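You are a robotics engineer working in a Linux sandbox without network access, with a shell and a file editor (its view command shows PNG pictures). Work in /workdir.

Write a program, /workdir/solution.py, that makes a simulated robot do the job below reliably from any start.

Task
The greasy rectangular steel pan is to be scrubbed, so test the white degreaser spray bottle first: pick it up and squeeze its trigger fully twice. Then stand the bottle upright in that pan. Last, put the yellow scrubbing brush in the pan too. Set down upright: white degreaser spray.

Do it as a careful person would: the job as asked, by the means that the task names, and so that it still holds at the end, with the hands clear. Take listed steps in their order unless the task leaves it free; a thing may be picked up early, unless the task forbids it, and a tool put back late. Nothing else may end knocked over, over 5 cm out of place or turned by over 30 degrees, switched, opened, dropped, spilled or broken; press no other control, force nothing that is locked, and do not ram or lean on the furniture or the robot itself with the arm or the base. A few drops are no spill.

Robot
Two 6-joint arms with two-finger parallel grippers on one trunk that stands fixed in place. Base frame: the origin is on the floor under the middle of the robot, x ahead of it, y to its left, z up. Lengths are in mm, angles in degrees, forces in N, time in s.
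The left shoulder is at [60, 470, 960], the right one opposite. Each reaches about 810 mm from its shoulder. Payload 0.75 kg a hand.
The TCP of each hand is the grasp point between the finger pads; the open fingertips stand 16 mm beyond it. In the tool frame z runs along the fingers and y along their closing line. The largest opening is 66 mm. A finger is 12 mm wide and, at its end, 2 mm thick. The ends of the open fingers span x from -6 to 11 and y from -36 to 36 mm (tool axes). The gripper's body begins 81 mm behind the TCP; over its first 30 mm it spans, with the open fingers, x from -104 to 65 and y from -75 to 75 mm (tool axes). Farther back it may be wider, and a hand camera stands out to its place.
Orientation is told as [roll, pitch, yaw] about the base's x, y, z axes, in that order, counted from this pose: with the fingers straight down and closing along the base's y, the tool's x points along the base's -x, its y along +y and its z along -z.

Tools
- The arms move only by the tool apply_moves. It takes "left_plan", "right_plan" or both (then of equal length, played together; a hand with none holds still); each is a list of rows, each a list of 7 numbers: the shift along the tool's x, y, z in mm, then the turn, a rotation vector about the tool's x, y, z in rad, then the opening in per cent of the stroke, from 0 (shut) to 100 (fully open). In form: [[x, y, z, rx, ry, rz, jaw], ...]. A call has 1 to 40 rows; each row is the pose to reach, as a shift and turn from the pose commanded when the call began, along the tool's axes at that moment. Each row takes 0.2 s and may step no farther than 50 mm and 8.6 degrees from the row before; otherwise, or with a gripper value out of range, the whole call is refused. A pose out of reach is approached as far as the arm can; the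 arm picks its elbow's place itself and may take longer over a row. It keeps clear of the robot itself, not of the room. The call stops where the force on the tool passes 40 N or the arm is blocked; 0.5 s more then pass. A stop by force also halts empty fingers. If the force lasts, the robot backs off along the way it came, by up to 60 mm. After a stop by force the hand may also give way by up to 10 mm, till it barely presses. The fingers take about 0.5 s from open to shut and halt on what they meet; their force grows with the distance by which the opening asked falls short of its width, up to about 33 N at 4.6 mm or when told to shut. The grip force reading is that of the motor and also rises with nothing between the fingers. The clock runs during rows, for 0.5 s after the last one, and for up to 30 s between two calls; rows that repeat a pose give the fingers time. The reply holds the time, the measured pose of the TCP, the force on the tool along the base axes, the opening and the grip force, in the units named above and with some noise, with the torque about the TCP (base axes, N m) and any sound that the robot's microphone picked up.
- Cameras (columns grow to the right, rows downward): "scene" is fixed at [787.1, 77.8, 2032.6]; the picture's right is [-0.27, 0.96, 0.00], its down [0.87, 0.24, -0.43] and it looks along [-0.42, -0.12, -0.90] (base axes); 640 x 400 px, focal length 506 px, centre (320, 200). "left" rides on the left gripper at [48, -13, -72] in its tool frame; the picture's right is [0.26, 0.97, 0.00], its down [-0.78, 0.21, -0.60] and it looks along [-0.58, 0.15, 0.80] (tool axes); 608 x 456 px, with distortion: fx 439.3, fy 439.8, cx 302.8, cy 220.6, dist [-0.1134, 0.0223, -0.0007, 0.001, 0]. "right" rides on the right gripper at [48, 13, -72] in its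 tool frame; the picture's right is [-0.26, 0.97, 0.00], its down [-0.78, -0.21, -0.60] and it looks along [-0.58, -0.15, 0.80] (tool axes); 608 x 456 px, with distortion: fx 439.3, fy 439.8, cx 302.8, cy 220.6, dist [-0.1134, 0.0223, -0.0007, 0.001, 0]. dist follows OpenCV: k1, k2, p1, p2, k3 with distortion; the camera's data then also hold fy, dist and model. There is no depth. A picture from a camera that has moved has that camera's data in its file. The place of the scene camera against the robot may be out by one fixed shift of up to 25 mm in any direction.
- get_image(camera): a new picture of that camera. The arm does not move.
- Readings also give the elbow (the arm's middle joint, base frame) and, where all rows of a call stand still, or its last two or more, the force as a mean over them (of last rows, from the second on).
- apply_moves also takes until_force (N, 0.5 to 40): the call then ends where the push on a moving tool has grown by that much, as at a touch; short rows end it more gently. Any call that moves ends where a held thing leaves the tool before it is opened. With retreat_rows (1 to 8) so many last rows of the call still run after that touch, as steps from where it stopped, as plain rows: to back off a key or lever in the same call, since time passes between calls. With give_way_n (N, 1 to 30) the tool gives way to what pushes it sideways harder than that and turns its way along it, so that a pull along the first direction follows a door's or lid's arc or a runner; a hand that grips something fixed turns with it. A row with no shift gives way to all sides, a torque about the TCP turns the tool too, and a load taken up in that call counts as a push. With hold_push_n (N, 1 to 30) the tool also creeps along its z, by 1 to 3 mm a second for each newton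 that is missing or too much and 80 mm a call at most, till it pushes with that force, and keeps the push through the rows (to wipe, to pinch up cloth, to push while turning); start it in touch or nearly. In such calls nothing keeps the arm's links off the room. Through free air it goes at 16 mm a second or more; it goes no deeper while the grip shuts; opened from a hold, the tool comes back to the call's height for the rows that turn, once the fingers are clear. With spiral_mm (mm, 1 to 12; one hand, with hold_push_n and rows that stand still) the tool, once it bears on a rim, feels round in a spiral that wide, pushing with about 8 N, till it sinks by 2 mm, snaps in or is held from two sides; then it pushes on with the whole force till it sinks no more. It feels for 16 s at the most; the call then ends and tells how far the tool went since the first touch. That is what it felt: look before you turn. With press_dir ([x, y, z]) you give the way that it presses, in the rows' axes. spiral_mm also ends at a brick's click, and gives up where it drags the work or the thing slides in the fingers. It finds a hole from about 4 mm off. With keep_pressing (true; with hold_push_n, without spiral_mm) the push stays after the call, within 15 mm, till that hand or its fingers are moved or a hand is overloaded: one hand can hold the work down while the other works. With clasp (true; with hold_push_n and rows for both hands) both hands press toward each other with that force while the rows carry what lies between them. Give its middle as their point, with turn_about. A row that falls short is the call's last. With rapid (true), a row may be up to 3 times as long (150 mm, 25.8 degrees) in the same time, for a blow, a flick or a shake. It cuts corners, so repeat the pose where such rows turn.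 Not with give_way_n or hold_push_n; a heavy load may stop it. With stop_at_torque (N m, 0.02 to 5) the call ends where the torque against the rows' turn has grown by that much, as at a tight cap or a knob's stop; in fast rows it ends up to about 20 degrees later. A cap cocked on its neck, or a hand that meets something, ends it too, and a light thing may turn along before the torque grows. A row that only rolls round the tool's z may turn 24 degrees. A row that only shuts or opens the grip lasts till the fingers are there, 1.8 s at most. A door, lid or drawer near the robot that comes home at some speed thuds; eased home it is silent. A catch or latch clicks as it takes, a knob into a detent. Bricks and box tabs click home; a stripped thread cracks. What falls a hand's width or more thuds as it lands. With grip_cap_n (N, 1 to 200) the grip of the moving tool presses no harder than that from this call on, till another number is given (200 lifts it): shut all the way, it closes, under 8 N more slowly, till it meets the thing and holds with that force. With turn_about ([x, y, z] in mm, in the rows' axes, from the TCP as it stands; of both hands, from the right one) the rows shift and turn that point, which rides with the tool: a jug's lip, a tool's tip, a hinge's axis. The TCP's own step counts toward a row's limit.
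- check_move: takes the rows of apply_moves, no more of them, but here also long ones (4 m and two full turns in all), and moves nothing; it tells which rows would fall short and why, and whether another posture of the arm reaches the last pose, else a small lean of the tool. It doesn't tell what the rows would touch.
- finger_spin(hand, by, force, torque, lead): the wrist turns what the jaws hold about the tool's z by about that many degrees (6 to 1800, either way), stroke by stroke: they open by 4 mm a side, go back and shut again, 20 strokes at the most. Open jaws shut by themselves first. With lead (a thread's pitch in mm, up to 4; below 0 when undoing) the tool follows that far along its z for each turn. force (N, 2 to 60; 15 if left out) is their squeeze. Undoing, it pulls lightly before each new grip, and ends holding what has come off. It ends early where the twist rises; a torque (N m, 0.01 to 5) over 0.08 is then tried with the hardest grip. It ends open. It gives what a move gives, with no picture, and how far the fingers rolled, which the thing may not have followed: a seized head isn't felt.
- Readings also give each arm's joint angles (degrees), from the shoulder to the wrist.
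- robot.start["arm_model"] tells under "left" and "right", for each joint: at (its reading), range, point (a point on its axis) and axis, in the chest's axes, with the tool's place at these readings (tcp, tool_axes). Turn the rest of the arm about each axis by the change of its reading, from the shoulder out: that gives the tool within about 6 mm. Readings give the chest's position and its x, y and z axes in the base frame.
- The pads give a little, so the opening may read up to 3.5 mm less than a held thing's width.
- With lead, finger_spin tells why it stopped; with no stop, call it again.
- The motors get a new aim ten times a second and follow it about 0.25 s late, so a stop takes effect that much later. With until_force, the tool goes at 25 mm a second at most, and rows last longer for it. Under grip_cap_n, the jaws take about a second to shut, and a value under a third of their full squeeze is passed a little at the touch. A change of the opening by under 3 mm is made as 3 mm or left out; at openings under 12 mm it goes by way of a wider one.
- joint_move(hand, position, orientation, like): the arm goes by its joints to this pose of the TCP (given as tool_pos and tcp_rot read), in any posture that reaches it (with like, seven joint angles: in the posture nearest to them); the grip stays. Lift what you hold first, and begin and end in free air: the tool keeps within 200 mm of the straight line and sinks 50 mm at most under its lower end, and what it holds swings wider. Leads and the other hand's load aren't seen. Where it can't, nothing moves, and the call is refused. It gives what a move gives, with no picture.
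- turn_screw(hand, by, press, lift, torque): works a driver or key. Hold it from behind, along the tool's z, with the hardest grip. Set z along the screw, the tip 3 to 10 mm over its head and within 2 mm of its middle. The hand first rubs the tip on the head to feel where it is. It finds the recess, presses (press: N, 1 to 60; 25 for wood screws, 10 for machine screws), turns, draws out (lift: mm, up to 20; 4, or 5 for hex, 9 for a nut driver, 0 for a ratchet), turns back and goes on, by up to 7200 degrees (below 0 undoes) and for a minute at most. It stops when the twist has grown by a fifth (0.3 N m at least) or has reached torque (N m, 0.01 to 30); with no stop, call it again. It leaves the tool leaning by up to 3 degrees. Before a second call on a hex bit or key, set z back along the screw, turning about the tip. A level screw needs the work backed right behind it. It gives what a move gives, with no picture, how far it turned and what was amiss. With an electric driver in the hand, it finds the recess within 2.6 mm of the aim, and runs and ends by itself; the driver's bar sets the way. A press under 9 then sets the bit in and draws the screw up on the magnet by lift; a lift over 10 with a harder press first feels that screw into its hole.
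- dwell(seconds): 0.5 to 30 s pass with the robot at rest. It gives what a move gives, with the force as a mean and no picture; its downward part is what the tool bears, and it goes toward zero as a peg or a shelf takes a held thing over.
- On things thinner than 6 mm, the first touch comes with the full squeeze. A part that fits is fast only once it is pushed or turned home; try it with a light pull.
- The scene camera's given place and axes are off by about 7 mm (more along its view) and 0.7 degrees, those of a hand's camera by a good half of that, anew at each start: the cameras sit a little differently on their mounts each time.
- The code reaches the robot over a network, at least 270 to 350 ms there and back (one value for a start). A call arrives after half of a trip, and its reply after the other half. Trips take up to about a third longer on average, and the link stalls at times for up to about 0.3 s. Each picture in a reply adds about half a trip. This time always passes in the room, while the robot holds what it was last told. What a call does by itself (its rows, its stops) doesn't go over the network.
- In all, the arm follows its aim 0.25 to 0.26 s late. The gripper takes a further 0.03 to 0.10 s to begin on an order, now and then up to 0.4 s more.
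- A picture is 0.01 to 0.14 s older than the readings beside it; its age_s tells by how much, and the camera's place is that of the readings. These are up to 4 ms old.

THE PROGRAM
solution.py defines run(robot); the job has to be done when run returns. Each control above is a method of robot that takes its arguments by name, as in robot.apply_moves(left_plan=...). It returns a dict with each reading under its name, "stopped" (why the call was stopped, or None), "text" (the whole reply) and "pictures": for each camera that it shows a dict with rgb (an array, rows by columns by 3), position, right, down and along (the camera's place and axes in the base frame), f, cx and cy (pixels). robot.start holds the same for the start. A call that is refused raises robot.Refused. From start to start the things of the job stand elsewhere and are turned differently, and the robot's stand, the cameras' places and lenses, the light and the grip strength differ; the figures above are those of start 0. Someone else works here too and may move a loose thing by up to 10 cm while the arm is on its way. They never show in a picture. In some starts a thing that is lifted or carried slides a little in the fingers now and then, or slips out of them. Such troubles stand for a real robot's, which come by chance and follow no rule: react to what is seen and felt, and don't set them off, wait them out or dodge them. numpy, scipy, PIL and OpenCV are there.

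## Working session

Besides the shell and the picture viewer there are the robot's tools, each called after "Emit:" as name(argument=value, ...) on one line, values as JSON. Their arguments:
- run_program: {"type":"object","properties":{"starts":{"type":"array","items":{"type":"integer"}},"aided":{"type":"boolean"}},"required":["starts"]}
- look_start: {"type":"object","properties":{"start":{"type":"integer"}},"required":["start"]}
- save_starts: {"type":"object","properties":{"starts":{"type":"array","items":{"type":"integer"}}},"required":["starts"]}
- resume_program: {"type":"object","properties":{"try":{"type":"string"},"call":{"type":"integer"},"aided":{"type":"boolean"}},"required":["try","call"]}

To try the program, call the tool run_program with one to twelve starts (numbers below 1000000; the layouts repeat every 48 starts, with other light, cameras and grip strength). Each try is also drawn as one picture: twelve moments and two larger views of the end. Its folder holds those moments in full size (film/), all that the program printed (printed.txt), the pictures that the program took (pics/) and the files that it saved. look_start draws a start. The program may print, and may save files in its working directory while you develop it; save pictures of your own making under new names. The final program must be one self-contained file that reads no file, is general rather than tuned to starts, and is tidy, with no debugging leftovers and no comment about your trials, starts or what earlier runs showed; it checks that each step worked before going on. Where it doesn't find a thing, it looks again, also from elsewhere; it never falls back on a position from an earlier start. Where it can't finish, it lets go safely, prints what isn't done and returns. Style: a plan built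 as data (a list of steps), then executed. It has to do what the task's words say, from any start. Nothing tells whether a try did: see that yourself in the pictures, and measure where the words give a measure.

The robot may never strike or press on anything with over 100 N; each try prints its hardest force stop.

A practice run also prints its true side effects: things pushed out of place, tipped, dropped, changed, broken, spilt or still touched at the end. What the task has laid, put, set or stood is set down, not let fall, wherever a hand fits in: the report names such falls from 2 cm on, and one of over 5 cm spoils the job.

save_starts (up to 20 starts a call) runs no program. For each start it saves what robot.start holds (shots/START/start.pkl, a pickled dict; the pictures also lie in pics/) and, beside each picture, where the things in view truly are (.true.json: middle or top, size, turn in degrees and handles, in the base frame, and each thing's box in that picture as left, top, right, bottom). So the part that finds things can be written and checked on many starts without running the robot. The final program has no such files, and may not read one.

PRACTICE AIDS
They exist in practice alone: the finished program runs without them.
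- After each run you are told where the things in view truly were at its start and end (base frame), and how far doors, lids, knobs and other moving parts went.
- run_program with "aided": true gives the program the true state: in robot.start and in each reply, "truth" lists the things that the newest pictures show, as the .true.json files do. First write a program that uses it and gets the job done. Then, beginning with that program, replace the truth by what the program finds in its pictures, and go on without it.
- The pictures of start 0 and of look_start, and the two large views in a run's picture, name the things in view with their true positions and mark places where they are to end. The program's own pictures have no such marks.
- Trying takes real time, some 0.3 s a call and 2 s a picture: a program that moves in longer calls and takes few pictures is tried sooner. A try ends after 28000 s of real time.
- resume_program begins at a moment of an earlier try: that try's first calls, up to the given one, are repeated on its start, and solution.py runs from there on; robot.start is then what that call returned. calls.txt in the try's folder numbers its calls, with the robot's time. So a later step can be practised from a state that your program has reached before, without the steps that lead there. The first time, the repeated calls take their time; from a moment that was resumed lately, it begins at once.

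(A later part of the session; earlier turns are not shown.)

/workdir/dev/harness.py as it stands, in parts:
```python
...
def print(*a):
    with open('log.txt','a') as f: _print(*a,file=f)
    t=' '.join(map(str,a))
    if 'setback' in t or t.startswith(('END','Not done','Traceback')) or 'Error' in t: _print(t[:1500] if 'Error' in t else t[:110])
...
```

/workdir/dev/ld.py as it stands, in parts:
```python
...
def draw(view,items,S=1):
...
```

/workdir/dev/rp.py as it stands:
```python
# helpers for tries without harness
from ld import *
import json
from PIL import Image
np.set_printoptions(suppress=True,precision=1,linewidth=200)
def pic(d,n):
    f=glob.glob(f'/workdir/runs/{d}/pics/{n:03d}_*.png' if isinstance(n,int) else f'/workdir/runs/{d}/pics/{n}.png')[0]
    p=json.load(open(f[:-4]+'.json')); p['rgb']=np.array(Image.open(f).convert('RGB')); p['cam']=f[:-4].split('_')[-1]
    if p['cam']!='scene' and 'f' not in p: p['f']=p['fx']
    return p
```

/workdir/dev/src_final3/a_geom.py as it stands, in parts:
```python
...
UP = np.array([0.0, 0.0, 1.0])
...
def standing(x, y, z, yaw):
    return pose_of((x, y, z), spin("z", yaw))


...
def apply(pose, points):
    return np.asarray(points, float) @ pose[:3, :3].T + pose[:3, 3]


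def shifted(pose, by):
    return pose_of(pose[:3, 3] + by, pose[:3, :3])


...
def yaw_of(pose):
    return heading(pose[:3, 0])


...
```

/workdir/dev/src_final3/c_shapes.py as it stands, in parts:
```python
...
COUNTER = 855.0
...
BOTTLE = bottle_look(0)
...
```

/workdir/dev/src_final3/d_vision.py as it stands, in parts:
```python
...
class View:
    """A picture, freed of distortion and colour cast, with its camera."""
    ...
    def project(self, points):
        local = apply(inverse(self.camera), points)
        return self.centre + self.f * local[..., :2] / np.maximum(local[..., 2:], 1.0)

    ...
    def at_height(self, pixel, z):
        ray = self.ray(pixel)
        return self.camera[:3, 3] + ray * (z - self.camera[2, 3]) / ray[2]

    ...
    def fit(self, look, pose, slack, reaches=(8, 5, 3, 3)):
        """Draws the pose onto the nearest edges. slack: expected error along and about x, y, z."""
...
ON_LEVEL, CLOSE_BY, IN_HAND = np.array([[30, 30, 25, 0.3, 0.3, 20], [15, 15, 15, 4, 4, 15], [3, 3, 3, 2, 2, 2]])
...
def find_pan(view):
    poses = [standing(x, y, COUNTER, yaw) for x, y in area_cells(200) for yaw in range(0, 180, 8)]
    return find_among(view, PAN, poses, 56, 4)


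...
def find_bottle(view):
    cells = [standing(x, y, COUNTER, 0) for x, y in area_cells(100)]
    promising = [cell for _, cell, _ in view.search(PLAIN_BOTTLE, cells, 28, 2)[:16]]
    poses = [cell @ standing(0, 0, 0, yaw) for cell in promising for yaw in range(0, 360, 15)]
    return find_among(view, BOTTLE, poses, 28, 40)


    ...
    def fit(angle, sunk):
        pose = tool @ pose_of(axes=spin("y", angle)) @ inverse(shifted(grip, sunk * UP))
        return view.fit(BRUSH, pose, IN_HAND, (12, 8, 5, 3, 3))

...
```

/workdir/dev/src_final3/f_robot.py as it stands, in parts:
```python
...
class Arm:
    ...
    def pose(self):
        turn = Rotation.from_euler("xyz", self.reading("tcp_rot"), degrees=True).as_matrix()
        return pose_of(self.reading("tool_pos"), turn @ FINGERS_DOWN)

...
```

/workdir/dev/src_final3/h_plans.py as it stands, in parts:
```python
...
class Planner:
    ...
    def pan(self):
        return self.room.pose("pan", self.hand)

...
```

View /tmp/m.png

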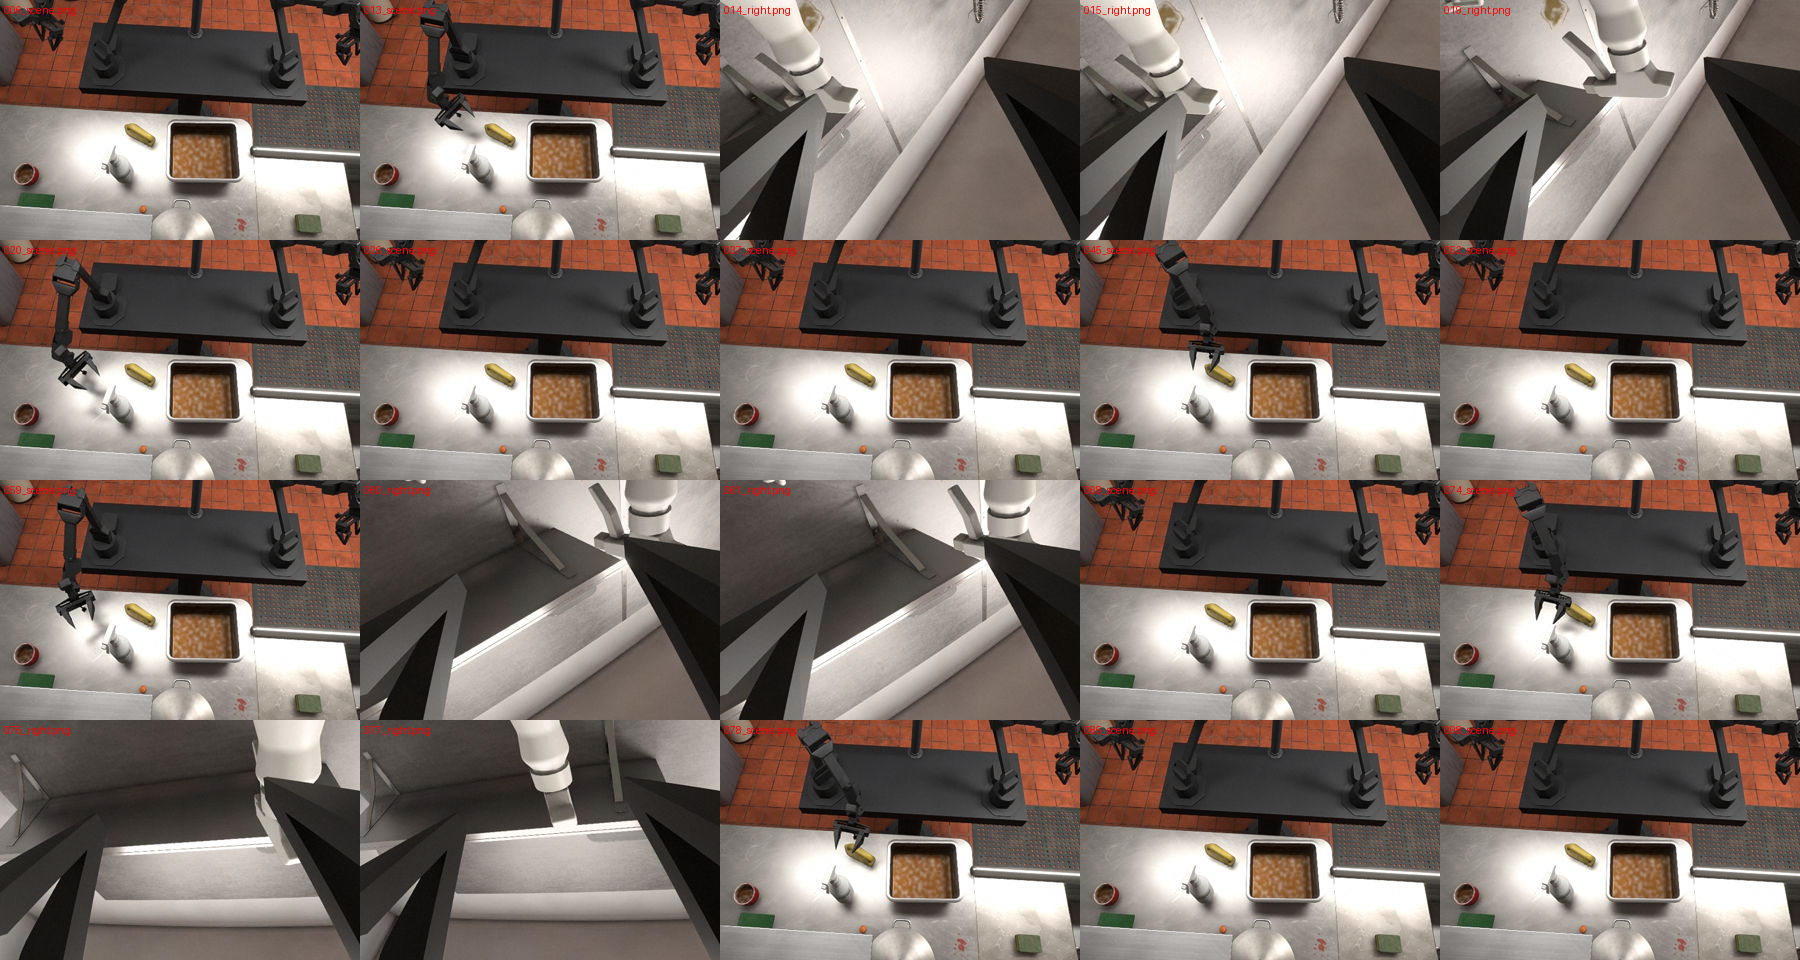

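Emit:
run_program(starts=[9250,9254,9258,9262,9266,9270,9274,9278,9282,9286,9290,9294])

```text
start 9250: the program ran to its end; ended at 406 s after 191 calls; force stops 0; side effects: none; picture: runs/070_start9250/film.png
truly, at the start (base frame, mm): white degreaser spray middle [537.0, -53.0, 1010.0], turned -123.0 degrees; degreaser trigger middle [555.0, -24.0, 1120.0], turned to -0.0 degrees (shut 0.0, open 22.0); gastro pan top [385.0, 218.0, 859.0], turned -97.0 degrees; scrubbing brush middle [423.0, -250.0, 897.0], turned 82.0 degrees; steam pan middle [385.0, 218.0, 905.0], turned -97.0 degrees; baked-on ramekin middle [580.0, -501.0, 878.0], turned -90.0 degrees
truly, at the end (base frame, mm): white degreaser spray middle [342.0, 159.0, 1014.0], turned -108.0 degrees; degreaser trigger middle [352.0, 191.0, 1124.0], turned to -0.0 degrees (shut 0.0, open 22.0); gastro pan top [385.0, 218.0, 859.0], turned -97.0 degrees; scrubbing brush middle [430.0, 259.0, 901.0], turned -80.0 degrees; steam pan middle [385.0, 218.0, 905.0], turned -97.0 degrees
truly, parts that move: degreaser trigger turns from 0 (shut) to 22 (open) degrees: -0 at the start, -0 to 22 on the way, -0 at the end; utensil drawer slides from 0 (shut) to 400 (open) mm: 0 at the start, 0 to 0 on the way, 0 at the end; dish soap pump slides from 0 (shut) to 20 (open) mm: -0 at the start, -0 to -0 on the way, -0 at the end; towel drawer slides from 0 (shut) to 400 (open) mm: 0 at the start, 0 to 0 on the way, 0 at the end
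take the hands out of the view
find the pan, the bottle and the brush
pick up the bottle
bring the free hand to the trigger
squeeze the trigger fully
squeeze the trigger fully again
stand the bottle upright in the pan
pick up the brush
put the brush in the pan
pick up the brush
put the brush in the pan
take the hands clear and look the work over
The job is done.

start 9254: the program ran to its end; ended at 444 s after 196 calls; force stops 0; side effects: none; picture: runs/070_start9254/film.png
truly, at the start (base frame, mm): white degreaser spray middle [555.0, -82.0, 1010.0], turned -96.0 degrees; degreaser trigger middle [558.0, -48.0, 1120.0], turned to -0.0 degrees (shut 0.0, open 22.0); gastro pan top [499.0, 169.0, 859.0], turned -89.0 degrees; scrubbing brush middle [427.0, -268.0, 897.0], turned 143.0 degrees; steam pan middle [499.0, 169.0, 905.0], turned -89.0 degrees
truly, at the end (base frame, mm): white degreaser spray middle [448.0, 91.0, 1014.0], turned -68.0 degrees; degreaser trigger middle [435.0, 122.0, 1124.0], turned to -0.0 degrees (shut 0.0, open 22.0); gastro pan top [499.0, 169.0, 859.0], turned -89.0 degrees; scrubbing brush middle [540.0, 189.0, 901.0], turned 103.0 degrees; steam pan middle [499.0, 169.0, 905.0], turned -89.0 degrees
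truly, parts that move: degreaser trigger turns from 0 (shut) to 22 (open) degrees: -0 at the start, -0 to 22 on the way, -0 at the end; sanitiser pump slides from 0 (shut) to 20 (open) mm: -0 at the start, -0 to -0 on the way, -0 at the end; dish soap pump slides from 0 (shut) to 20 (open) mm: -0 at the start, -0 to -0 on the way, -0 at the end; utensil drawer slides from 0 (shut) to 400 (open) mm: 0 at the start, 0 to 0 on the way, 0 at the end; towel drawer slides from 0 (shut) to 400 (open) mm: 0 at the start, 0 to 0 on the way, 0 at the end
take the hands out of the view
find the pan, the bottle and the brush
pick up the bottle
bring the free hand to the trigger
squeeze the trigger fully
squeeze the trigger fully again
stand the bottle upright in the pan
pick up the brush
put the brush in the pan
pick up the brush
put the brush in the pan
take the hands clear and look the work over
The job is done.

start 9258: the program ran to its end; ended at 420 s after 193 calls; force stops 0; side effects: none; picture: runs/070_start9258/film.png
truly, at the start (base frame, mm): white degreaser spray middle [449.0, -342.0, 1010.0], turned 22.0 degrees; degreaser trigger middle [418.0, -355.0, 1120.0], turned to -0.0 degrees (shut 0.0, open 22.0); gastro pan top [390.0, 2.0, 859.0], turned -173.0 degrees; scrubbing brush middle [300.0, -308.0, 897.0], turned 89.0 degrees; steam pan middle [390.0, 2.0, 905.0], turned -173.0 degrees; sponge middle [700.0, 455.0, 871.0]
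truly, at the end (base frame, mm): white degreaser spray middle [480.0, -39.0, 1014.0], turned 155.0 degrees; degreaser trigger middle [511.0, -54.0, 1124.0], turned to -0.0 degrees (shut 0.0, open 22.0); gastro pan top [390.0, 2.0, 859.0], turned -173.0 degrees; scrubbing brush middle [321.0, -14.0, 901.0], turned 85.0 degrees; steam pan middle [390.0, 2.0, 905.0], turned -173.0 degrees
truly, parts that move: degreaser trigger turns from 0 (shut) to 22 (open) degrees: -0 at the start, -0 to 22 on the way, -0 at the end; utensil drawer slides from 0 (shut) to 400 (open) mm: 0 at the start, 0 to 0 on the way, 0 at the end; dish soap pump slides from 0 (shut) to 20 (open) mm: -0 at the start, -0 to -0 on the way, -0 at the end; sanitiser pump slides from 0 (shut) to 20 (open) mm: -0 at the start, -0 to -0 on the way, -0 at the end; towel drawer slides from 0 (shut) to 400 (open) mm: 0 at the start, 0 to 0 on the way, 0 at the end
take the hands out of the view
find the pan, the bottle and the brush
pick up the bottle
bring the free hand to the trigger
pick up the bottle
bring the free hand to the trigger
squeeze the trigger fully
squeeze the trigger fully again
stand the bottle upright in the pan
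pick up the brush
  setback: the right hand's camera doesn't see the brush
pick up the brush
put the brush in the pan
take the hands clear and look the work over
The job is done.

start 9262: the program ran to its end; ended at 427 s after 190 calls; force stops 0; side effects: none; picture: runs/070_start9262/film.png
truly, at the start (base frame, mm): white degreaser spray middle [458.0, -168.0, 1010.0], turned 150.0 degrees; degreaser trigger middle [487.0, -185.0, 1120.0], turned to -0.0 degrees (shut 0.0, open 22.0); gastro pan top [386.0, 98.0, 859.0], turned 175.0 degrees; scrubbing brush middle [284.0, -272.0, 897.0], turned 98.0 degrees; steam pan middle [386.0, 98.0, 905.0], turned 175.0 degrees
truly, at the end (base frame, mm): white degreaser spray middle [462.0, 97.0, 1014.0], turned -132.0 degrees; degreaser trigger middle [485.0, 122.0, 1124.0], turned to -0.0 degrees (shut 0.0, open 22.0); gastro pan top [386.0, 98.0, 859.0], turned 175.0 degrees; scrubbing brush middle [333.0, 107.0, 901.0], turned 59.0 degrees; steam pan middle [386.0, 98.0, 905.0], turned 175.0 degrees
truly, parts that move: degreaser trigger turns from 0 (shut) to 22 (open) degrees: -0 at the start, -0 to 22 on the way, -0 at the end; sanitiser pump slides from 0 (shut) to 20 (open) mm: -0 at the start, -0 to -0 on the way, -0 at the end; dish soap pump slides from 0 (shut) to 20 (open) mm: -0 at the start, -0 to -0 on the way, -0 at the end
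take the hands out of the view
find the pan, the bottle and the brush
pick up the bottle
bring the free hand to the trigger
pick up the bottle
bring the free hand to the trigger
squeeze the trigger fully
squeeze the trigger fully again
stand the bottle upright in the pan
pick up the brush
put the brush in the pan
take the hands clear and look the work over
The job is done.

start 9266: the program ran to its end; ended at 388 s after 187 calls; force stops 0; side effects: none; picture: runs/070_start9266/film.png
truly, at the start (base frame, mm): white degreaser spray middle [427.0, -38.0, 1010.0], turned -140.0 degrees; degreaser trigger middle [453.0, -17.0, 1120.0], turned to -0.0 degrees (shut 0.0, open 22.0); gastro pan top [404.0, 328.0, 859.0], turned -17.0 degrees; scrubbing brush middle [320.0, -192.0, 897.0], turned 175.0 degrees; steam pan middle [404.0, 328.0, 905.0], turned -17.0 degrees
truly, at the end (base frame, mm): white degreaser spray middle [458.0, 282.0, 1014.0], turned -147.0 degrees; degreaser trigger middle [487.0, 300.0, 1124.0], turned to -0.0 degrees (shut 0.0, open 22.0); gastro pan top [404.0, 328.0, 859.0], turned -17.0 degrees; scrubbing brush middle [330.0, 340.0, 901.0], turned -93.0 degrees; steam pan middle [404.0, 328.0, 905.0], turned -17.0 degrees
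truly, parts that move: degreaser trigger turns from 0 (shut) to 22 (open) degrees: -0 at the start, -0 to 22 on the way, -0 at the end; utensil drawer slides from 0 (shut) to 400 (open) mm: 0 at the start, 0 to 0 on the way, 0 at the end; dish soap pump slides from 0 (shut) to 20 (open) mm: -0 at the start, -0 to -0 on the way, -0 at the end; sanitiser pump slides from 0 (shut) to 20 (open) mm: -0 at the start, -0 to -0 on the way, -0 at the end
take the hands out of the view
find the pan, the bottle and the brush
pick up the bottle
bring the free hand to the trigger
squeeze the trigger fully
squeeze the trigger fully again
stand the bottle upright in the pan
pick up the brush
put the brush in the pan
pick up the brush
put the brush in the pan
take the hands clear and look the work over
The job is done.

start 9270: the program ran to its end; ended at 332 s after 169 calls; force stops 0; side effects: none; picture: runs/070_start9270/film.png
truly, at the start (base frame, mm): white degreaser spray middle [569.0, -347.0, 1010.0], turned 150.0 degrees; degreaser trigger middle [598.0, -364.0, 1120.0], turned to -0.0 degrees (shut 0.0, open 22.0); gastro pan top [470.0, -29.0, 859.0], turned 0.0 degrees; scrubbing brush middle [397.0, -257.0, 897.0], turned -31.0 degrees; steam pan middle [470.0, -29.0, 905.0], turned 0.0 degrees; sponge middle [700.0, 455.0, 871.0]
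truly, at the end (base frame, mm): white degreaser spray middle [558.0, -25.0, 1014.0], turned -115.0 degrees; degreaser trigger middle [572.0, 6.0, 1124.0], turned to -0.0 degrees (shut 0.0, open 22.0); gastro pan top [470.0, -29.0, 859.0], turned 0.0 degrees; scrubbing brush middle [409.0, -35.0, 901.0], turned 107.0 degrees; steam pan middle [470.0, -29.0, 905.0], turned 0.0 degrees
truly, parts that move: degreaser trigger turns from 0 (shut) to 22 (open) degrees: -0 at the start, -0 to 22 on the way, -0 at the end; dish soap pump slides from 0 (shut) to 20 (open) mm: -0 at the start, -0 to -0 on the way, -0 at the end; sanitiser pump slides from 0 (shut) to 20 (open) mm: -0 at the start, -0 to -0 on the way, -0 at the end; utensil drawer slides from 0 (shut) to 400 (open) mm: 0 at the start, 0 to 0 on the way, 0 at the end
take the hands out of the view
find the pan, the bottle and the brush
pick up the bottle
bring the free hand to the trigger
squeeze the trigger fully
squeeze the trigger fully again
stand the bottle upright in the pan
pick up the brush
  setback: the brush has been moved
pick up the brush
put the brush in the pan
take the hands clear and look the work over
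The job is done.

start 9274: the program ran to its end; ended at 457 s after 208 calls; force stops 0; side effects: none; picture: runs/070_start9274/film.png
truly, at the start (base frame, mm): white degreaser spray middle [621.0, -172.0, 1010.0], turned 137.0 degrees; degreaser trigger middle [646.0, -194.0, 1120.0], turned to -0.0 degrees (shut 0.0, open 22.0); gastro pan top [484.0, 181.0, 859.0], turned -85.0 degrees; scrubbing brush middle [447.0, -236.0, 897.0], turned 105.0 degrees; steam pan middle [484.0, 181.0, 905.0], turned -85.0 degrees; baked-on ramekin middle [580.0, -572.0, 878.0], turned -90.0 degrees
truly, at the end (base frame, mm): white degreaser spray middle [448.0, 96.0, 1014.0], turned 144.0 degrees; degreaser trigger middle [475.0, 76.0, 1124.0], turned to -0.0 degrees (shut 0.0, open 22.0); scrubbing brush middle [524.0, 182.0, 901.0], turned -69.0 degrees; steam pan middle [484.0, 181.0, 905.0], turned -85.0 degrees
truly, parts that move: degreaser trigger turns from 0 (shut) to 22 (open) degrees: -0 at the start, -0 to 22 on the way, -0 at the end; sanitiser pump slides from 0 (shut) to 20 (open) mm: -0 at the start, -0 to -0 on the way, -0 at the end; dish soap pump slides from 0 (shut) to 20 (open) mm: -0 at the start, -0 to -0 on the way, -0 at the end; utensil drawer slides from 0 (shut) to 400 (open) mm: 0 at the start, 0 to 0 on the way, 0 at the end; towel drawer slides from 0 (shut) to 400 (open) mm: 0 at the start, 0 to 0 on the way, 0 at the end
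take the hands out of the view
find the pan, the bottle and the brush
pick up the bottle
bring the free hand to the trigger
squeeze the trigger fully
squeeze the trigger fully again
stand the bottle upright in the pan
pick up the brush
  setback: the brush has been moved
pick up the brush
put the brush in the pan
pick up the brush
put the brush in the pan
take the hands clear and look the work over
The job is done.

start 9278: the program ran to its end; ended at 318 s after 152 calls; force stops 0; side effects: none; picture: runs/070_start9278/film.png
truly, at the start (base frame, mm): white degreaser spray middle [529.0, -296.0, 1010.0], turned -54.0 degrees; degreaser trigger middle [509.0, -269.0, 1120.0], turned to -0.0 degrees (shut 0.0, open 22.0); gastro pan top [389.0, 77.0, 859.0], turned 89.0 degrees; scrubbing brush middle [329.0, -266.0, 897.0], turned -60.0 degrees; steam pan middle [389.0, 77.0, 905.0], turned 89.0 degrees; baked-on ramekin middle [487.0, -650.0, 878.0], turned -90.0 degrees
truly, at the end (base frame, mm): white degreaser spray middle [318.0, 147.0, 1014.0], turned -52.0 degrees; degreaser trigger middle [297.0, 173.0, 1124.0], turned to -0.0 degrees (shut 0.0, open 22.0); gastro pan top [389.0, 77.0, 859.0], turned 90.0 degrees; scrubbing brush middle [432.0, 75.0, 901.0], turned 76.0 degrees; steam pan middle [389.0, 77.0, 905.0], turned 90.0 degrees; baked-on ramekin middle [487.0, -650.0, 878.0], turned -90.0 degrees
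truly, parts that move: degreaser trigger turns from 0 (shut) to 22 (open) degrees: -0 at the start, -0 to 22 on the way, -0 at the end; sanitiser pump slides from 0 (shut) to 20 (open) mm: -0 at the start, -0 to -0 on the way, -0 at the end; utensil drawer slides from 0 (shut) to 400 (open) mm: 0 at the start, 0 to 0 on the way, 0 at the end; dish soap pump slides from 0 (shut) to 20 (open) mm: -0 at the start, -0 to -0 on the way, -0 at the end; towel drawer slides from 0 (shut) to 400 (open) mm: 0 at the start, 0 to 0 on the way, 0 at the end
take the hands out of the view
find the pan, the bottle and the brush
pick up the bottle
bring the free hand to the trigger
squeeze the trigger fully
squeeze the trigger fully again
stand the bottle upright in the pan
pick up the brush
  setback: the brush has been moved
pick up the brush
put the brush in the pan
take the hands clear and look the work over
The job is done.

start 9282: the program ran to its end; ended at 510 s after 235 calls; force stops 0; side effects: none; picture: runs/070_start9282/film.png
truly, at the start (base frame, mm): white degreaser spray middle [562.0, -204.0, 1010.0], turned -153.0 degrees; degreaser trigger middle [592.0, -188.0, 1120.0], turned to -0.0 degrees (shut 0.0, open 22.0); gastro pan top [434.0, 135.0, 859.0], turned -164.0 degrees; scrubbing brush middle [335.0, -278.0, 897.0], turned -16.0 degrees; steam pan middle [434.0, 135.0, 905.0], turned -164.0 degrees; sponge middle [700.0, 505.0, 871.0]
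truly, at the end (base frame, mm): white degreaser spray middle [374.0, 89.0, 1014.0], turned -151.0 degrees; scrubbing brush middle [521.0, 148.0, 901.0], turned -58.0 degrees; steam pan middle [434.0, 135.0, 905.0], turned -164.0 degrees
truly, parts that move: degreaser trigger turns from 0 (shut) to 22 (open) degrees: -0 at the start, -0 to 22 on the way, -0 at the end; utensil drawer slides from 0 (shut) to 400 (open) mm: 0 at the start, 0 to 0 on the way, 0 at the end; sanitiser pump slides from 0 (shut) to 20 (open) mm: -0 at the start, -0 to -0 on the way, -0 at the end; towel drawer slides from 0 (shut) to 400 (open) mm: 0 at the start, 0 to 0 on the way, 0 at the end
take the hands out of the view
find the pan, the bottle and the brush
pick up the bottle
bring the free hand to the trigger
squeeze the trigger fully
squeeze the trigger fully again
stand the bottle upright in the pan
  setback: the bottle's place in the pan is farther out than it seemed
stand the bottle upright in the pan
pick up the brush
put the brush in the pan
pick up the brush
put the brush in the pan
take the hands clear and look the work over
The job is done.

start 9286: the program ran to its end; ended at 347 s after 160 calls; force stops 0; side effects: none; picture: runs/070_start9286/film.png
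truly, at the start (base frame, mm): white degreaser spray middle [493.0, -243.0, 1010.0], turned -159.0 degrees; degreaser trigger middle [524.0, -231.0, 1120.0], turned to -0.0 degrees (shut 0.0, open 22.0); gastro pan top [380.0, -8.0, 859.0], turned -3.0 degrees; scrubbing brush middle [435.0, -374.0, 897.0], turned 161.0 degrees; steam pan middle [380.0, -8.0, 905.0], turned -3.0 degrees; sponge middle [700.0, 455.0, 871.0]
truly, at the end (base frame, mm): white degreaser spray middle [468.0, 45.0, 1014.0], turned -95.0 degrees; degreaser trigger middle [471.0, 79.0, 1124.0], turned to -0.0 degrees (shut 0.0, open 22.0); gastro pan top [380.0, -8.0, 859.0], turned -3.0 degrees; scrubbing brush middle [336.0, -42.0, 901.0], turned 160.0 degrees; steam pan middle [380.0, -8.0, 905.0], turned -3.0 degrees
truly, parts that move: degreaser trigger turns from 0 (shut) to 22 (open) degrees: -0 at the start, -0 to 22 on the way, -0 at the end; sanitiser pump slides from 0 (shut) to 20 (open) mm: -0 at the start, -0 to -0 on the way, -0 at the end; dish soap pump slides from 0 (shut) to 20 (open) mm: -0 at the start, -0 to -0 on the way, -0 at the end; utensil drawer slides from 0 (shut) to 400 (open) mm: 0 at the start, 0 to 0 on the way, 0 at the end; towel drawer slides from 0 (shut) to 400 (open) mm: 0 at the start, 0 to 0 on the way, 0 at the end
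take the hands out of the view
find the pan, the bottle and the brush
pick up the bottle
bring the free hand to the trigger
squeeze the trigger fully
squeeze the trigger fully again
stand the bottle upright in the pan
pick up the brush
  setback: the brush has been moved
pick up the brush
put the brush in the pan
take the hands clear and look the work over
The job is done.

start 9290: the program ran to its end; ended at 333 s after 151 calls; force stops 0; side effects: none; picture: runs/070_start9290/film.png
truly, at the start (base frame, mm): white degreaser spray middle [517.0, -212.0, 1010.0], turned 31.0 degrees; degreaser trigger middle [488.0, -230.0, 1120.0], turned to -0.0 degrees (shut 0.0, open 22.0); gastro pan top [455.0, 51.0, 859.0], turned 88.0 degrees; scrubbing brush middle [391.0, -413.0, 897.0], turned -171.0 degrees; steam pan middle [455.0, 51.0, 905.0], turned 88.0 degrees; sponge middle [700.0, 505.0, 871.0]
truly, at the end (base frame, mm): white degreaser spray middle [411.0, 120.0, 1014.0], turned 15.0 degrees; degreaser trigger middle [378.0, 111.0, 1124.0], turned to -0.0 degrees (shut 0.0, open 22.0); gastro pan top [455.0, 51.0, 859.0], turned 88.0 degrees; scrubbing brush middle [437.0, -30.0, 901.0], turned 179.0 degrees; steam pan middle [455.0, 51.0, 905.0], turned 88.0 degrees
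truly, parts that move: degreaser trigger turns from 0 (shut) to 22 (open) degrees: -0 at the start, -0 to 22 on the way, -0 at the end; sanitiser pump slides from 0 (shut) to 20 (open) mm: -0 at the start, -0 to -0 on the way, -0 at the end; dish soap pump slides from 0 (shut) to 20 (open) mm: -0 at the start, -0 to -0 on the way, -0 at the end; utensil drawer slides from 0 (shut) to 400 (open) mm: 0 at the start, 0 to 0 on the way, 0 at the end
take the hands out of the view
find the pan, the bottle and the brush
pick up the bottle
bring the free hand to the trigger
squeeze the trigger fully
squeeze the trigger fully again
stand the bottle upright in the pan
pick up the brush
put the brush in the pan
take the hands clear and look the work over
The job is done.

start 9294: the program ran to its end; ended at 394 s after 163 calls; force stops 0; side effects: none; picture: runs/070_start9294/film.png
truly, at the start (base frame, mm): white degreaser spray middle [597.0, -185.0, 1010.0], turned -33.0 degrees; degreaser trigger middle [568.0, -166.0, 1120.0], turned to -0.0 degrees (shut 0.0, open 22.0); gastro pan top [428.0, 98.0, 859.0], turned 82.0 degrees; scrubbing brush middle [451.0, -401.0, 897.0], turned 68.0 degrees; steam pan middle [428.0, 98.0, 905.0], turned 82.0 degrees; sponge middle [700.0, 505.0, 871.0]
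truly, at the end (base frame, mm): white degreaser spray middle [475.0, 114.0, 1014.0], turned 13.0 degrees; degreaser trigger middle [442.0, 107.0, 1124.0], turned to -0.0 degrees (shut 0.0, open 22.0); gastro pan top [428.0, 98.0, 859.0], turned 82.0 degrees; scrubbing brush middle [377.0, 70.0, 901.0], turned 81.0 degrees; steam pan middle [428.0, 98.0, 905.0], turned 82.0 degrees
truly, parts that move: degreaser trigger turns from 0 (shut) to 22 (open) degrees: -0 at the start, -0 to 22 on the way, -0 at the end; sanitiser pump slides from 0 (shut) to 20 (open) mm: -0 at the start, -0 to -0 on the way, -0 at the end; dish soap pump slides from 0 (shut) to 20 (open) mm: -0 at the start, -0 to -0 on the way, -0 at the end; utensil drawer slides from 0 (shut) to 400 (open) mm: 0 at the start, 0 to 0 on the way, 0 at the end
take the hands out of the view
find the pan, the bottle and the brush
pick up the bottle
bring the free hand to the trigger
squeeze the trigger fully
squeeze the trigger fully again
stand the bottle upright in the pan
  setback: the bottle's place in the pan is farther out than it seemed
stand the bottle upright in the pan
pick up the brush
put the brush in the pan
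take the hands clear and look the work over
The job is done.
```

```bash
cd /workdir/dev; python chk.py 070; python - <<'E'
from rp import *
import cv2
ims=[]
for n in (6,13,20,28,37,52,65,85):
    try: p=pic('069_start9245',n)
    except Exception as e: print(n,e); continue
    v=View(p); pan=find_pan(v); v.camera=shifted(v.camera,-(pan.pose[2,3]-COUNTER)*UP); pan=find_pan(v)
    b=find_bottle(v); m=v.at_height(v.project(apply(b.pose,BOTTLE.middle)),COUNTER+240)
    print(n,'pan',pan.pose[:3,3],'bottle',b.pose[:3,3],m,round(yaw_of(b.pose)),round(b.score,2),round(b.seen,2),round(b.worth,2))
    T=standing(595.6+pan.pose[0,3]-498,-292.6+pan.pose[1,3]-54,COUNTER,-12)
    t=v.fit(BOTTLE,T,ON_LEVEL,(4,3,3)); print('    from truth',t.pose[:3,3],round(yaw_of(t.pose)),round(t.score,2),round(t.seen,2),round(t.worth,2))
    if n in(6,52):
        u,w=v.project(apply(T,(0,0,150))).astype(int)
        for P in (b.pose,t.pose): ims.append(draw(v,[(BOTTLE.parts,P)],4)[4*(w-55):4*(w+55),4*(u-55):4*(u+55)])
cv2.imwrite('/tmp/m.png',np.hstack(ims))
E
```

```text
070_start9250 2 pulls | s2 r2 s1 r7 l6 r1 l3 r1 l3 s1 r2 s1 r1 s2 r2 s1 r5 s1 l7 s1 l1 s1
070_start9254 2 pulls | s2 r2 s1 r7 l5 r1 l3 r1 l4 s1 r2 s1 r1 s2 r7 s1 l7 s1 l1 s1
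070_start9258 2 pulls | s2 r8 s1 r10 l5 r1 l3 r1 l3 s1 r2 s2 r1 s2 r2 s1 r3 s2 r8 s2 r1 s1
070_start9262 2 pulls | s2 r2 s1 r6 s1 r9 l6 r1 l3 r1 l4 s1 r2 s2 r1 s2 r7 s2 r1 s1
070_start9266 2 pulls | s2 l9 r6 l1 r3 l1 r3 s1 l2 s2 l1 s2 r7 s1 l7 s1 l1 s1
070_start9270 2 pulls | s2 r2 s1 r8 l6 r1 l3 r1 l3 s1 r2 s1 r1 s2 r4 s2 r8 s1 r1 s1
070_start9274 2 pulls | s2 r2 s1 r7 l6 r1 l3 r1 l3 s1 r2 s2 r1 s4 r7 s1 l2 s1 l6 s1 l1 s1
070_start9278 2 pulls | s2 r9 l5 r1 l3 r1 l4 s1 r2 s1 r1 s4 r7 s1 r1 s1
070_start9282 2 pulls | s2 r2 s1 r8 l6 r1 l3 r1 l3 s1 r2 s3 r2 s2 r1 s2 r2 s2 r6 s1 l2 s2 l5 s1 l1 s1
070_start9286 2 pulls | s2 r10 l6 r1 l3 r1 l3 s1 r2 s1 r1 s4 r7 s1 r1 s1
070_start9290 2 pulls | s2 r2 s1 r7 l5 r1 l3 r1 l3 s1 r2 s2 r1 s2 r7 s1 r1 s1
070_start9294 2 pulls | s2 r2 s1 r7 l5 r1 l3 r1 l3 s1 r2 s4 r2 s1 r1 s2 r2 s1 r5 s2 r1 s1
6 pan [468.9  38.3 853.3] bottle [ 520.4 -241.7  857.1] [ 519.7 -242.1 1095. ] 66 0.57 0.43 0.53
    from truth [ 565.  -313.6  852.7] -13 0.54 0.81 0.53
13 pan [468.9  38.3 853.2] bottle [ 565.6 -312.8  852.5] [ 566.3 -311.9 1095. ] -13 0.58 0.98 0.57
    from truth [ 565.5 -312.9  852.1] -13 0.57 0.98 0.56
20 pan [468.8  38.3 853.1] bottle [ 565.4 -313.1  851.9] [ 566.3 -312.1 1095. ] -12 0.55 0.95 0.54
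    from truth [ 565.3 -313.2  851.4] -12 0.56 0.95 0.55
28 list index out of range
37 pan [468.9  38.3 853.4] bottle [ 521.2 -241.   858.3] [ 520.1 -241.7 1095. ] 67 0.6 0.43 0.54
    from truth [ 565.1 -313.5  853. ] -13 0.54 0.81 0.53
52 pan [468.9  38.3 853.4] bottle [ 520.6 -241.6  857.9] [ 519.6 -242.1 1095. ] 66 0.59 0.43 0.54
    from truth [ 565.1 -313.5  853.3] -13 0.53 0.82 0.52
65 list index out of range
85 pan [468.9  38.3 853.3] bottle [ 521.  -241.3  857.9] [ 520.  -241.9 1095. ] 67 0.59 0.44 0.54
    from truth [ 565.  -313.5  852.8] -13 0.53 0.81 0.52
```

View /tmp/pulls.png

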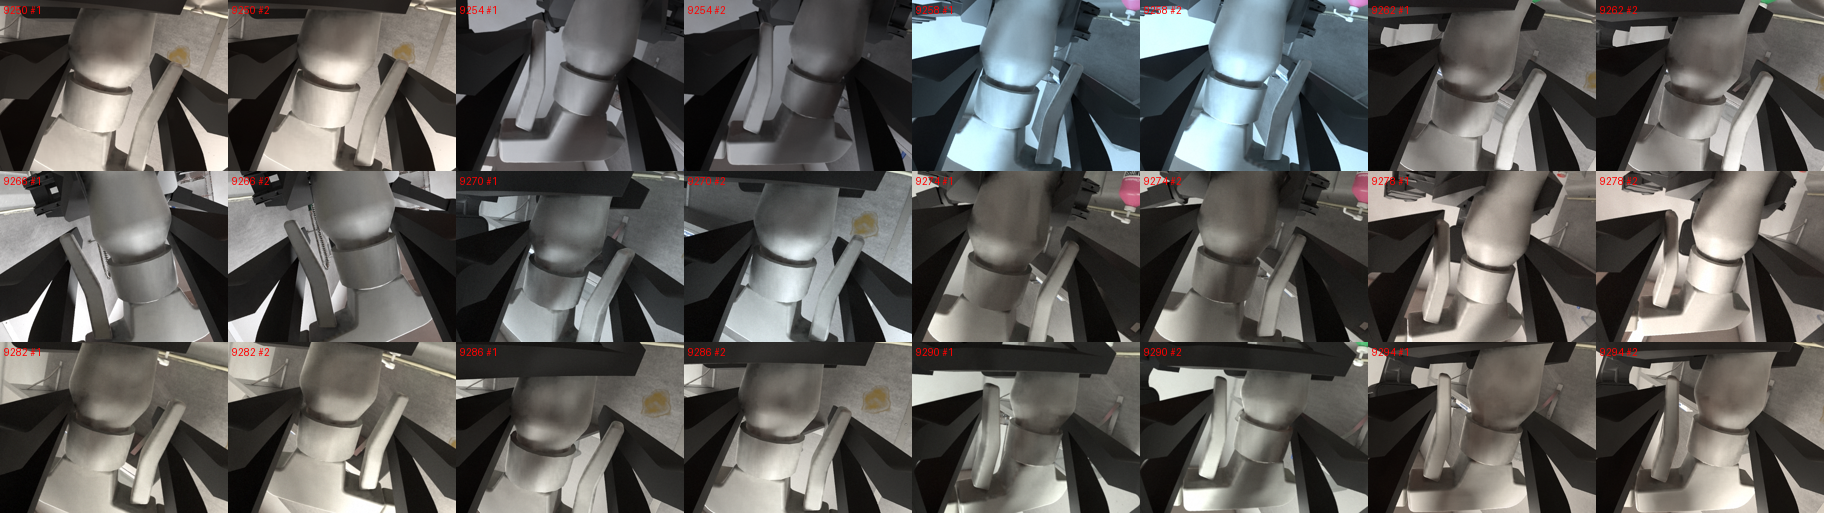

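View /tmp/ends.png

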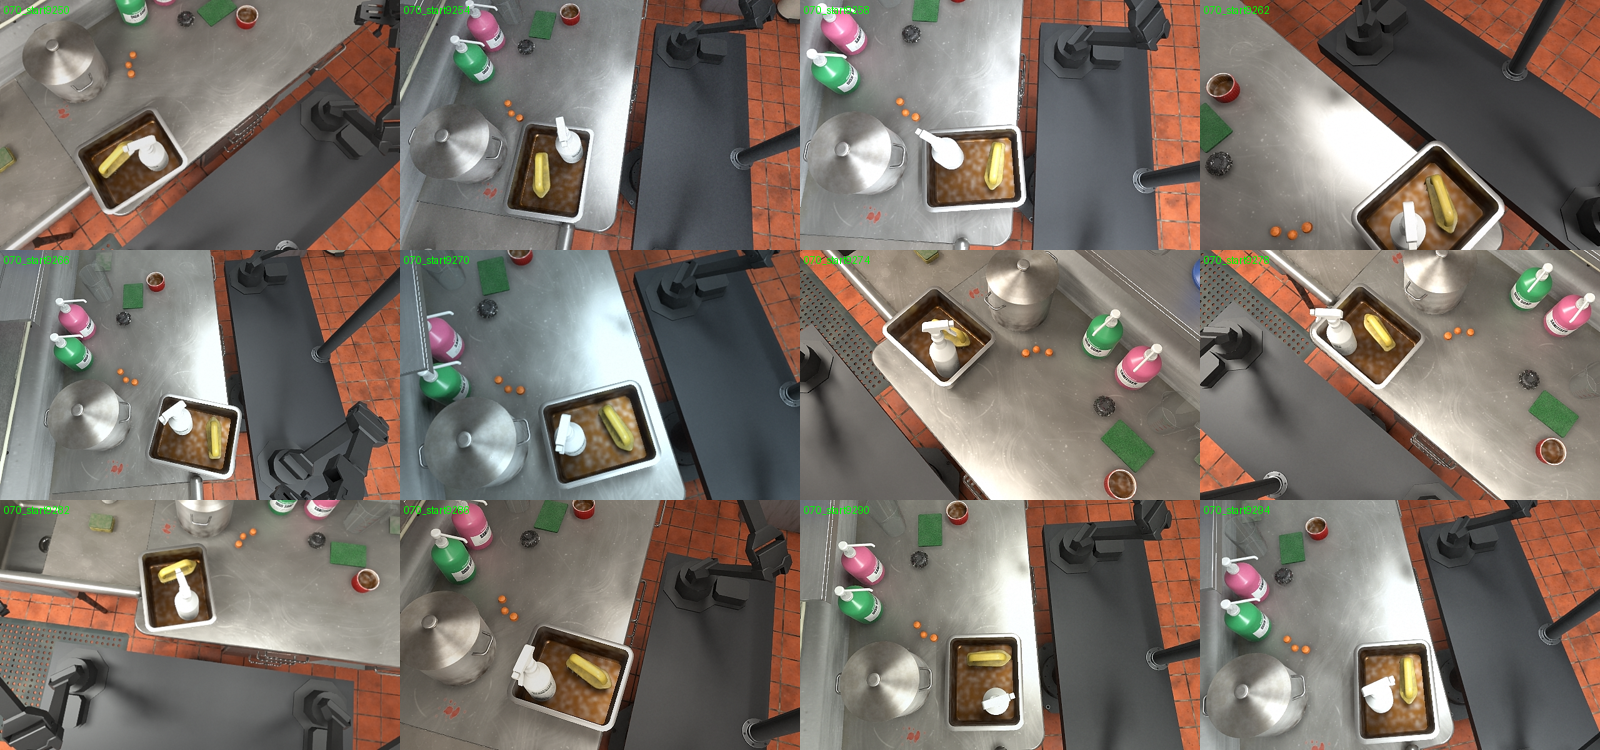

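View /tmp/m.png

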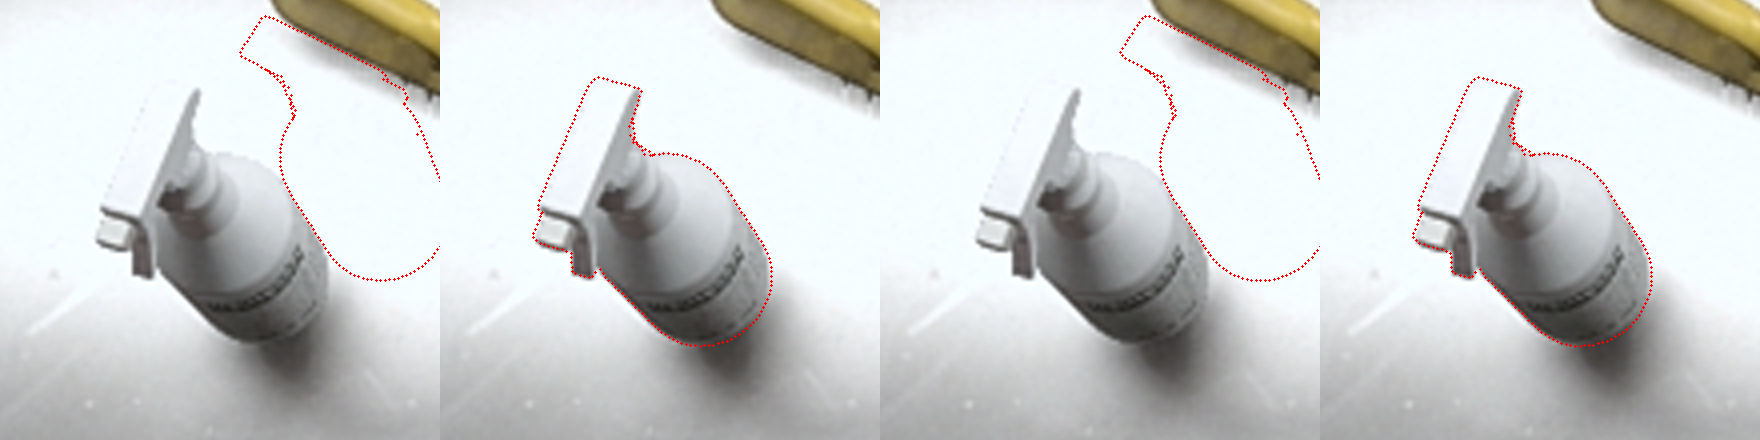

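```bash
cd /workdir/dev; cat t_scene.py; cat t_first.py; cat common.py; ls ../shots | wc -l; ls -d ../runs/*_start* | wc -l; nproc
```

```text
from t_plan import *
def evaluate(i):
    rig=Rig(FakeRobot(i)); room=Room(rig); v=room.overview(rig.robot.start['pictures']['scene']); T=truth(i); out={}
    for f,n,look,m in((find_pan,'steam pan',PAN,180),(find_bottle,'white degreaser spray',BOTTLE,360),(find_brush,'scrubbing brush',BRUSH,360)):
        s=f(v)
        if look is BOTTLE and s and s.score>0.5: v.hide(look.parts,s.pose,2)
        if s is None or n not in T: out[n]=None; continue
        tp=true_pose(T[n]); c=apply(tp,look.middle); e=v.at_height(v.project(apply(s.pose,look.middle)),c[2])-c
        out[n]=(e[:2],(yaw_of(s.pose)-yaw_of(tp)+m/2)%m-m/2,s.score,s.seen,s.colour)
    return out
if __name__=='__main__':
    from multiprocessing import Pool
    cv2.setNumThreads(1)
    S=eval(sys.argv[1]) if len(sys.argv)>1 else list(range(48))+list(range(1000,1060))
    R=Pool(2).map(evaluate,S); sc={}
    for i,o in zip(S,R):
        com=np.median([x[0] for x in o.values() if x],axis=0)
        for n,x in o.items():
            if x is None: print(i,n,'none'); continue
            bad=np.linalg.norm(x[0]-com)>14 or abs(x[1])>12
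            if not bad: sc.setdefault(n,[]).append(x[2])
            if bad or x[2]<0.58 or x[3]<0.6: print(i,n[:7],'WRONG' if bad else '',(x[0]-com).round(),round(x[1]),'sc %.2f seen %.2f col %.2f'%x[2:])
    for n in sc: print(n,len(sc[n]),np.percentile(100*np.array(sc[n]),[0,5,25,50,95]))
from ld import *
import time
np.set_printoptions(suppress=True,precision=2,linewidth=200)
A,B,C=pickle.load(open('sets.pkl','rb'))
def near(view, look, expected, yaws, slack, tilts=(0,), div=4, n=8, dstep=0.07):
    middle = apply(expected, look.middle)
    sight = middle - view.camera[:3, 3]
    span = np.linalg.norm(sight)
    depths = np.linspace(-slack, slack, 2 * int(round(slack / span / dstep)) + 1) if slack > 0.035 * span else [0]
    asides = (-0.7*slack,0,0.7*slack) if slack>0.15*span else (0,)
    poses = [shifted(turned(expected @ standing(0, 0, 0, yaw), turn_matrix(np.radians(tilt) * unit(sight)), middle),
                     depth * unit(sight)+aside*view.camera[:3,0]) for yaw in yaws for depth in depths for tilt in tilts for aside in asides]
    kept = []
    for _, pose, shift in view.search(look, poses, min(view.f * (slack / span/len(asides)*(1 if len(asides)==1 else 1.3) + 0.09), 200), 4):
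        middle = apply(pose, look.middle)
        depth = apply(inverse(view.camera), middle)[2]
        pose = shifted(pose,view.camera[:3, 3] + depth * view.ray(view.project(middle) + shift)-middle)
        if sum(distance(pose,k)<slack/div for k in kept)<2: kept.append(pose)
        if len(kept)==n: break
    return best_of(view.fit(look, pose, np.array([15, 15, 15, 4, 4, 15.0]),(12, 8, 5, 3, 3)) for pose in kept)
rng=np.random.default_rng(0)
import _all
def U(u,*a,again=False):
    def f(v,l,e):
        _all.UNSEEN=u; s=near(v,l,e,*a)
        if again: s=best_of([s,near(v,l,s.pose,(-12,0,12),14,(0,),4,6)])
        return s
    return f
V={'a':lambda v,l,e:find_about(v,l,e,60)}
res={k:[] for k in V}; T={k:0 for k in V}
for d,k,r,name,exp,t,o in A:
    pass
    v=view_of(r); look=LOOK[name]
    if t is None or d.endswith('3058') and k<18:
        print(d,k,[(n,round(s.score,2),round(s.seen,2),(s.pose-exp)[:3,3].round().tolist(),round(wrap(yaw_of(s.pose)-yaw_of(exp)))) for n,f in V.items() for s in [f(v,look,exp)]])
        continue
    for j in range(4):
        a=rng.uniform(0,6.3); e=shifted(standing(*t[:3,3],yaw_of(t)+rng.normal(0,5)),np.array([np.cos(a),np.sin(a),0])*rng.uniform(45,70)+UP*rng.normal(0,8))
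        for n,f in V.items():
            t0=time.time(); s=f(v,look,e); T[n]+=time.time()-t0
            res[n].append(s is not None and s.score>0.45 and np.linalg.norm(apply(s.pose,look.middle)-apply(t,look.middle))<20 and abs(wrap(yaw_of(s.pose)-yaw_of(t)))<20)
            if not res[n][-1]: print('  miss',n,d,k,round(s.score,2),(apply(s.pose,look.middle)-apply(t,look.middle)).round(),round(wrap(yaw_of(s.pose)-yaw_of(t))),(t-e)[:3,3].round())
for n in V: print(n,np.mean(res[n]),len(res[n]),T[n]/len(res[n]))
import pickle,numpy as np,cv2,sys,json
def load(i): return pickle.load(open(f'/workdir/shots/{i}/start.pkl','rb'))
def truth(i,cam='scene'):
    return {x['name']:x for x in json.load(open(f'/workdir/shots/{i}/pics/000_{cam}.true.json'))['things']}
def proj(c,P):
    P=np.asarray(P,float)-c['position']
    A=np.stack([c['right'],c['down'],c['along']],1)
    Q=P@A; x=Q[...,0]/Q[...,2]; y=Q[...,1]/Q[...,2]
    if 'dist' in c:
        k1,k2,p1,p2,k3=c['dist']; r=x*x+y*y; g=1+k1*r+k2*r*r
        x,y=x*g+2*p1*x*y+p2*(r+2*x*x),y*g+p1*(r+2*y*y)+2*p2*x*y
    return np.stack([c['f']*x+c['cx'],c.get('fy',c['f'])*y+c['cy']],-1)
108
267
2
```

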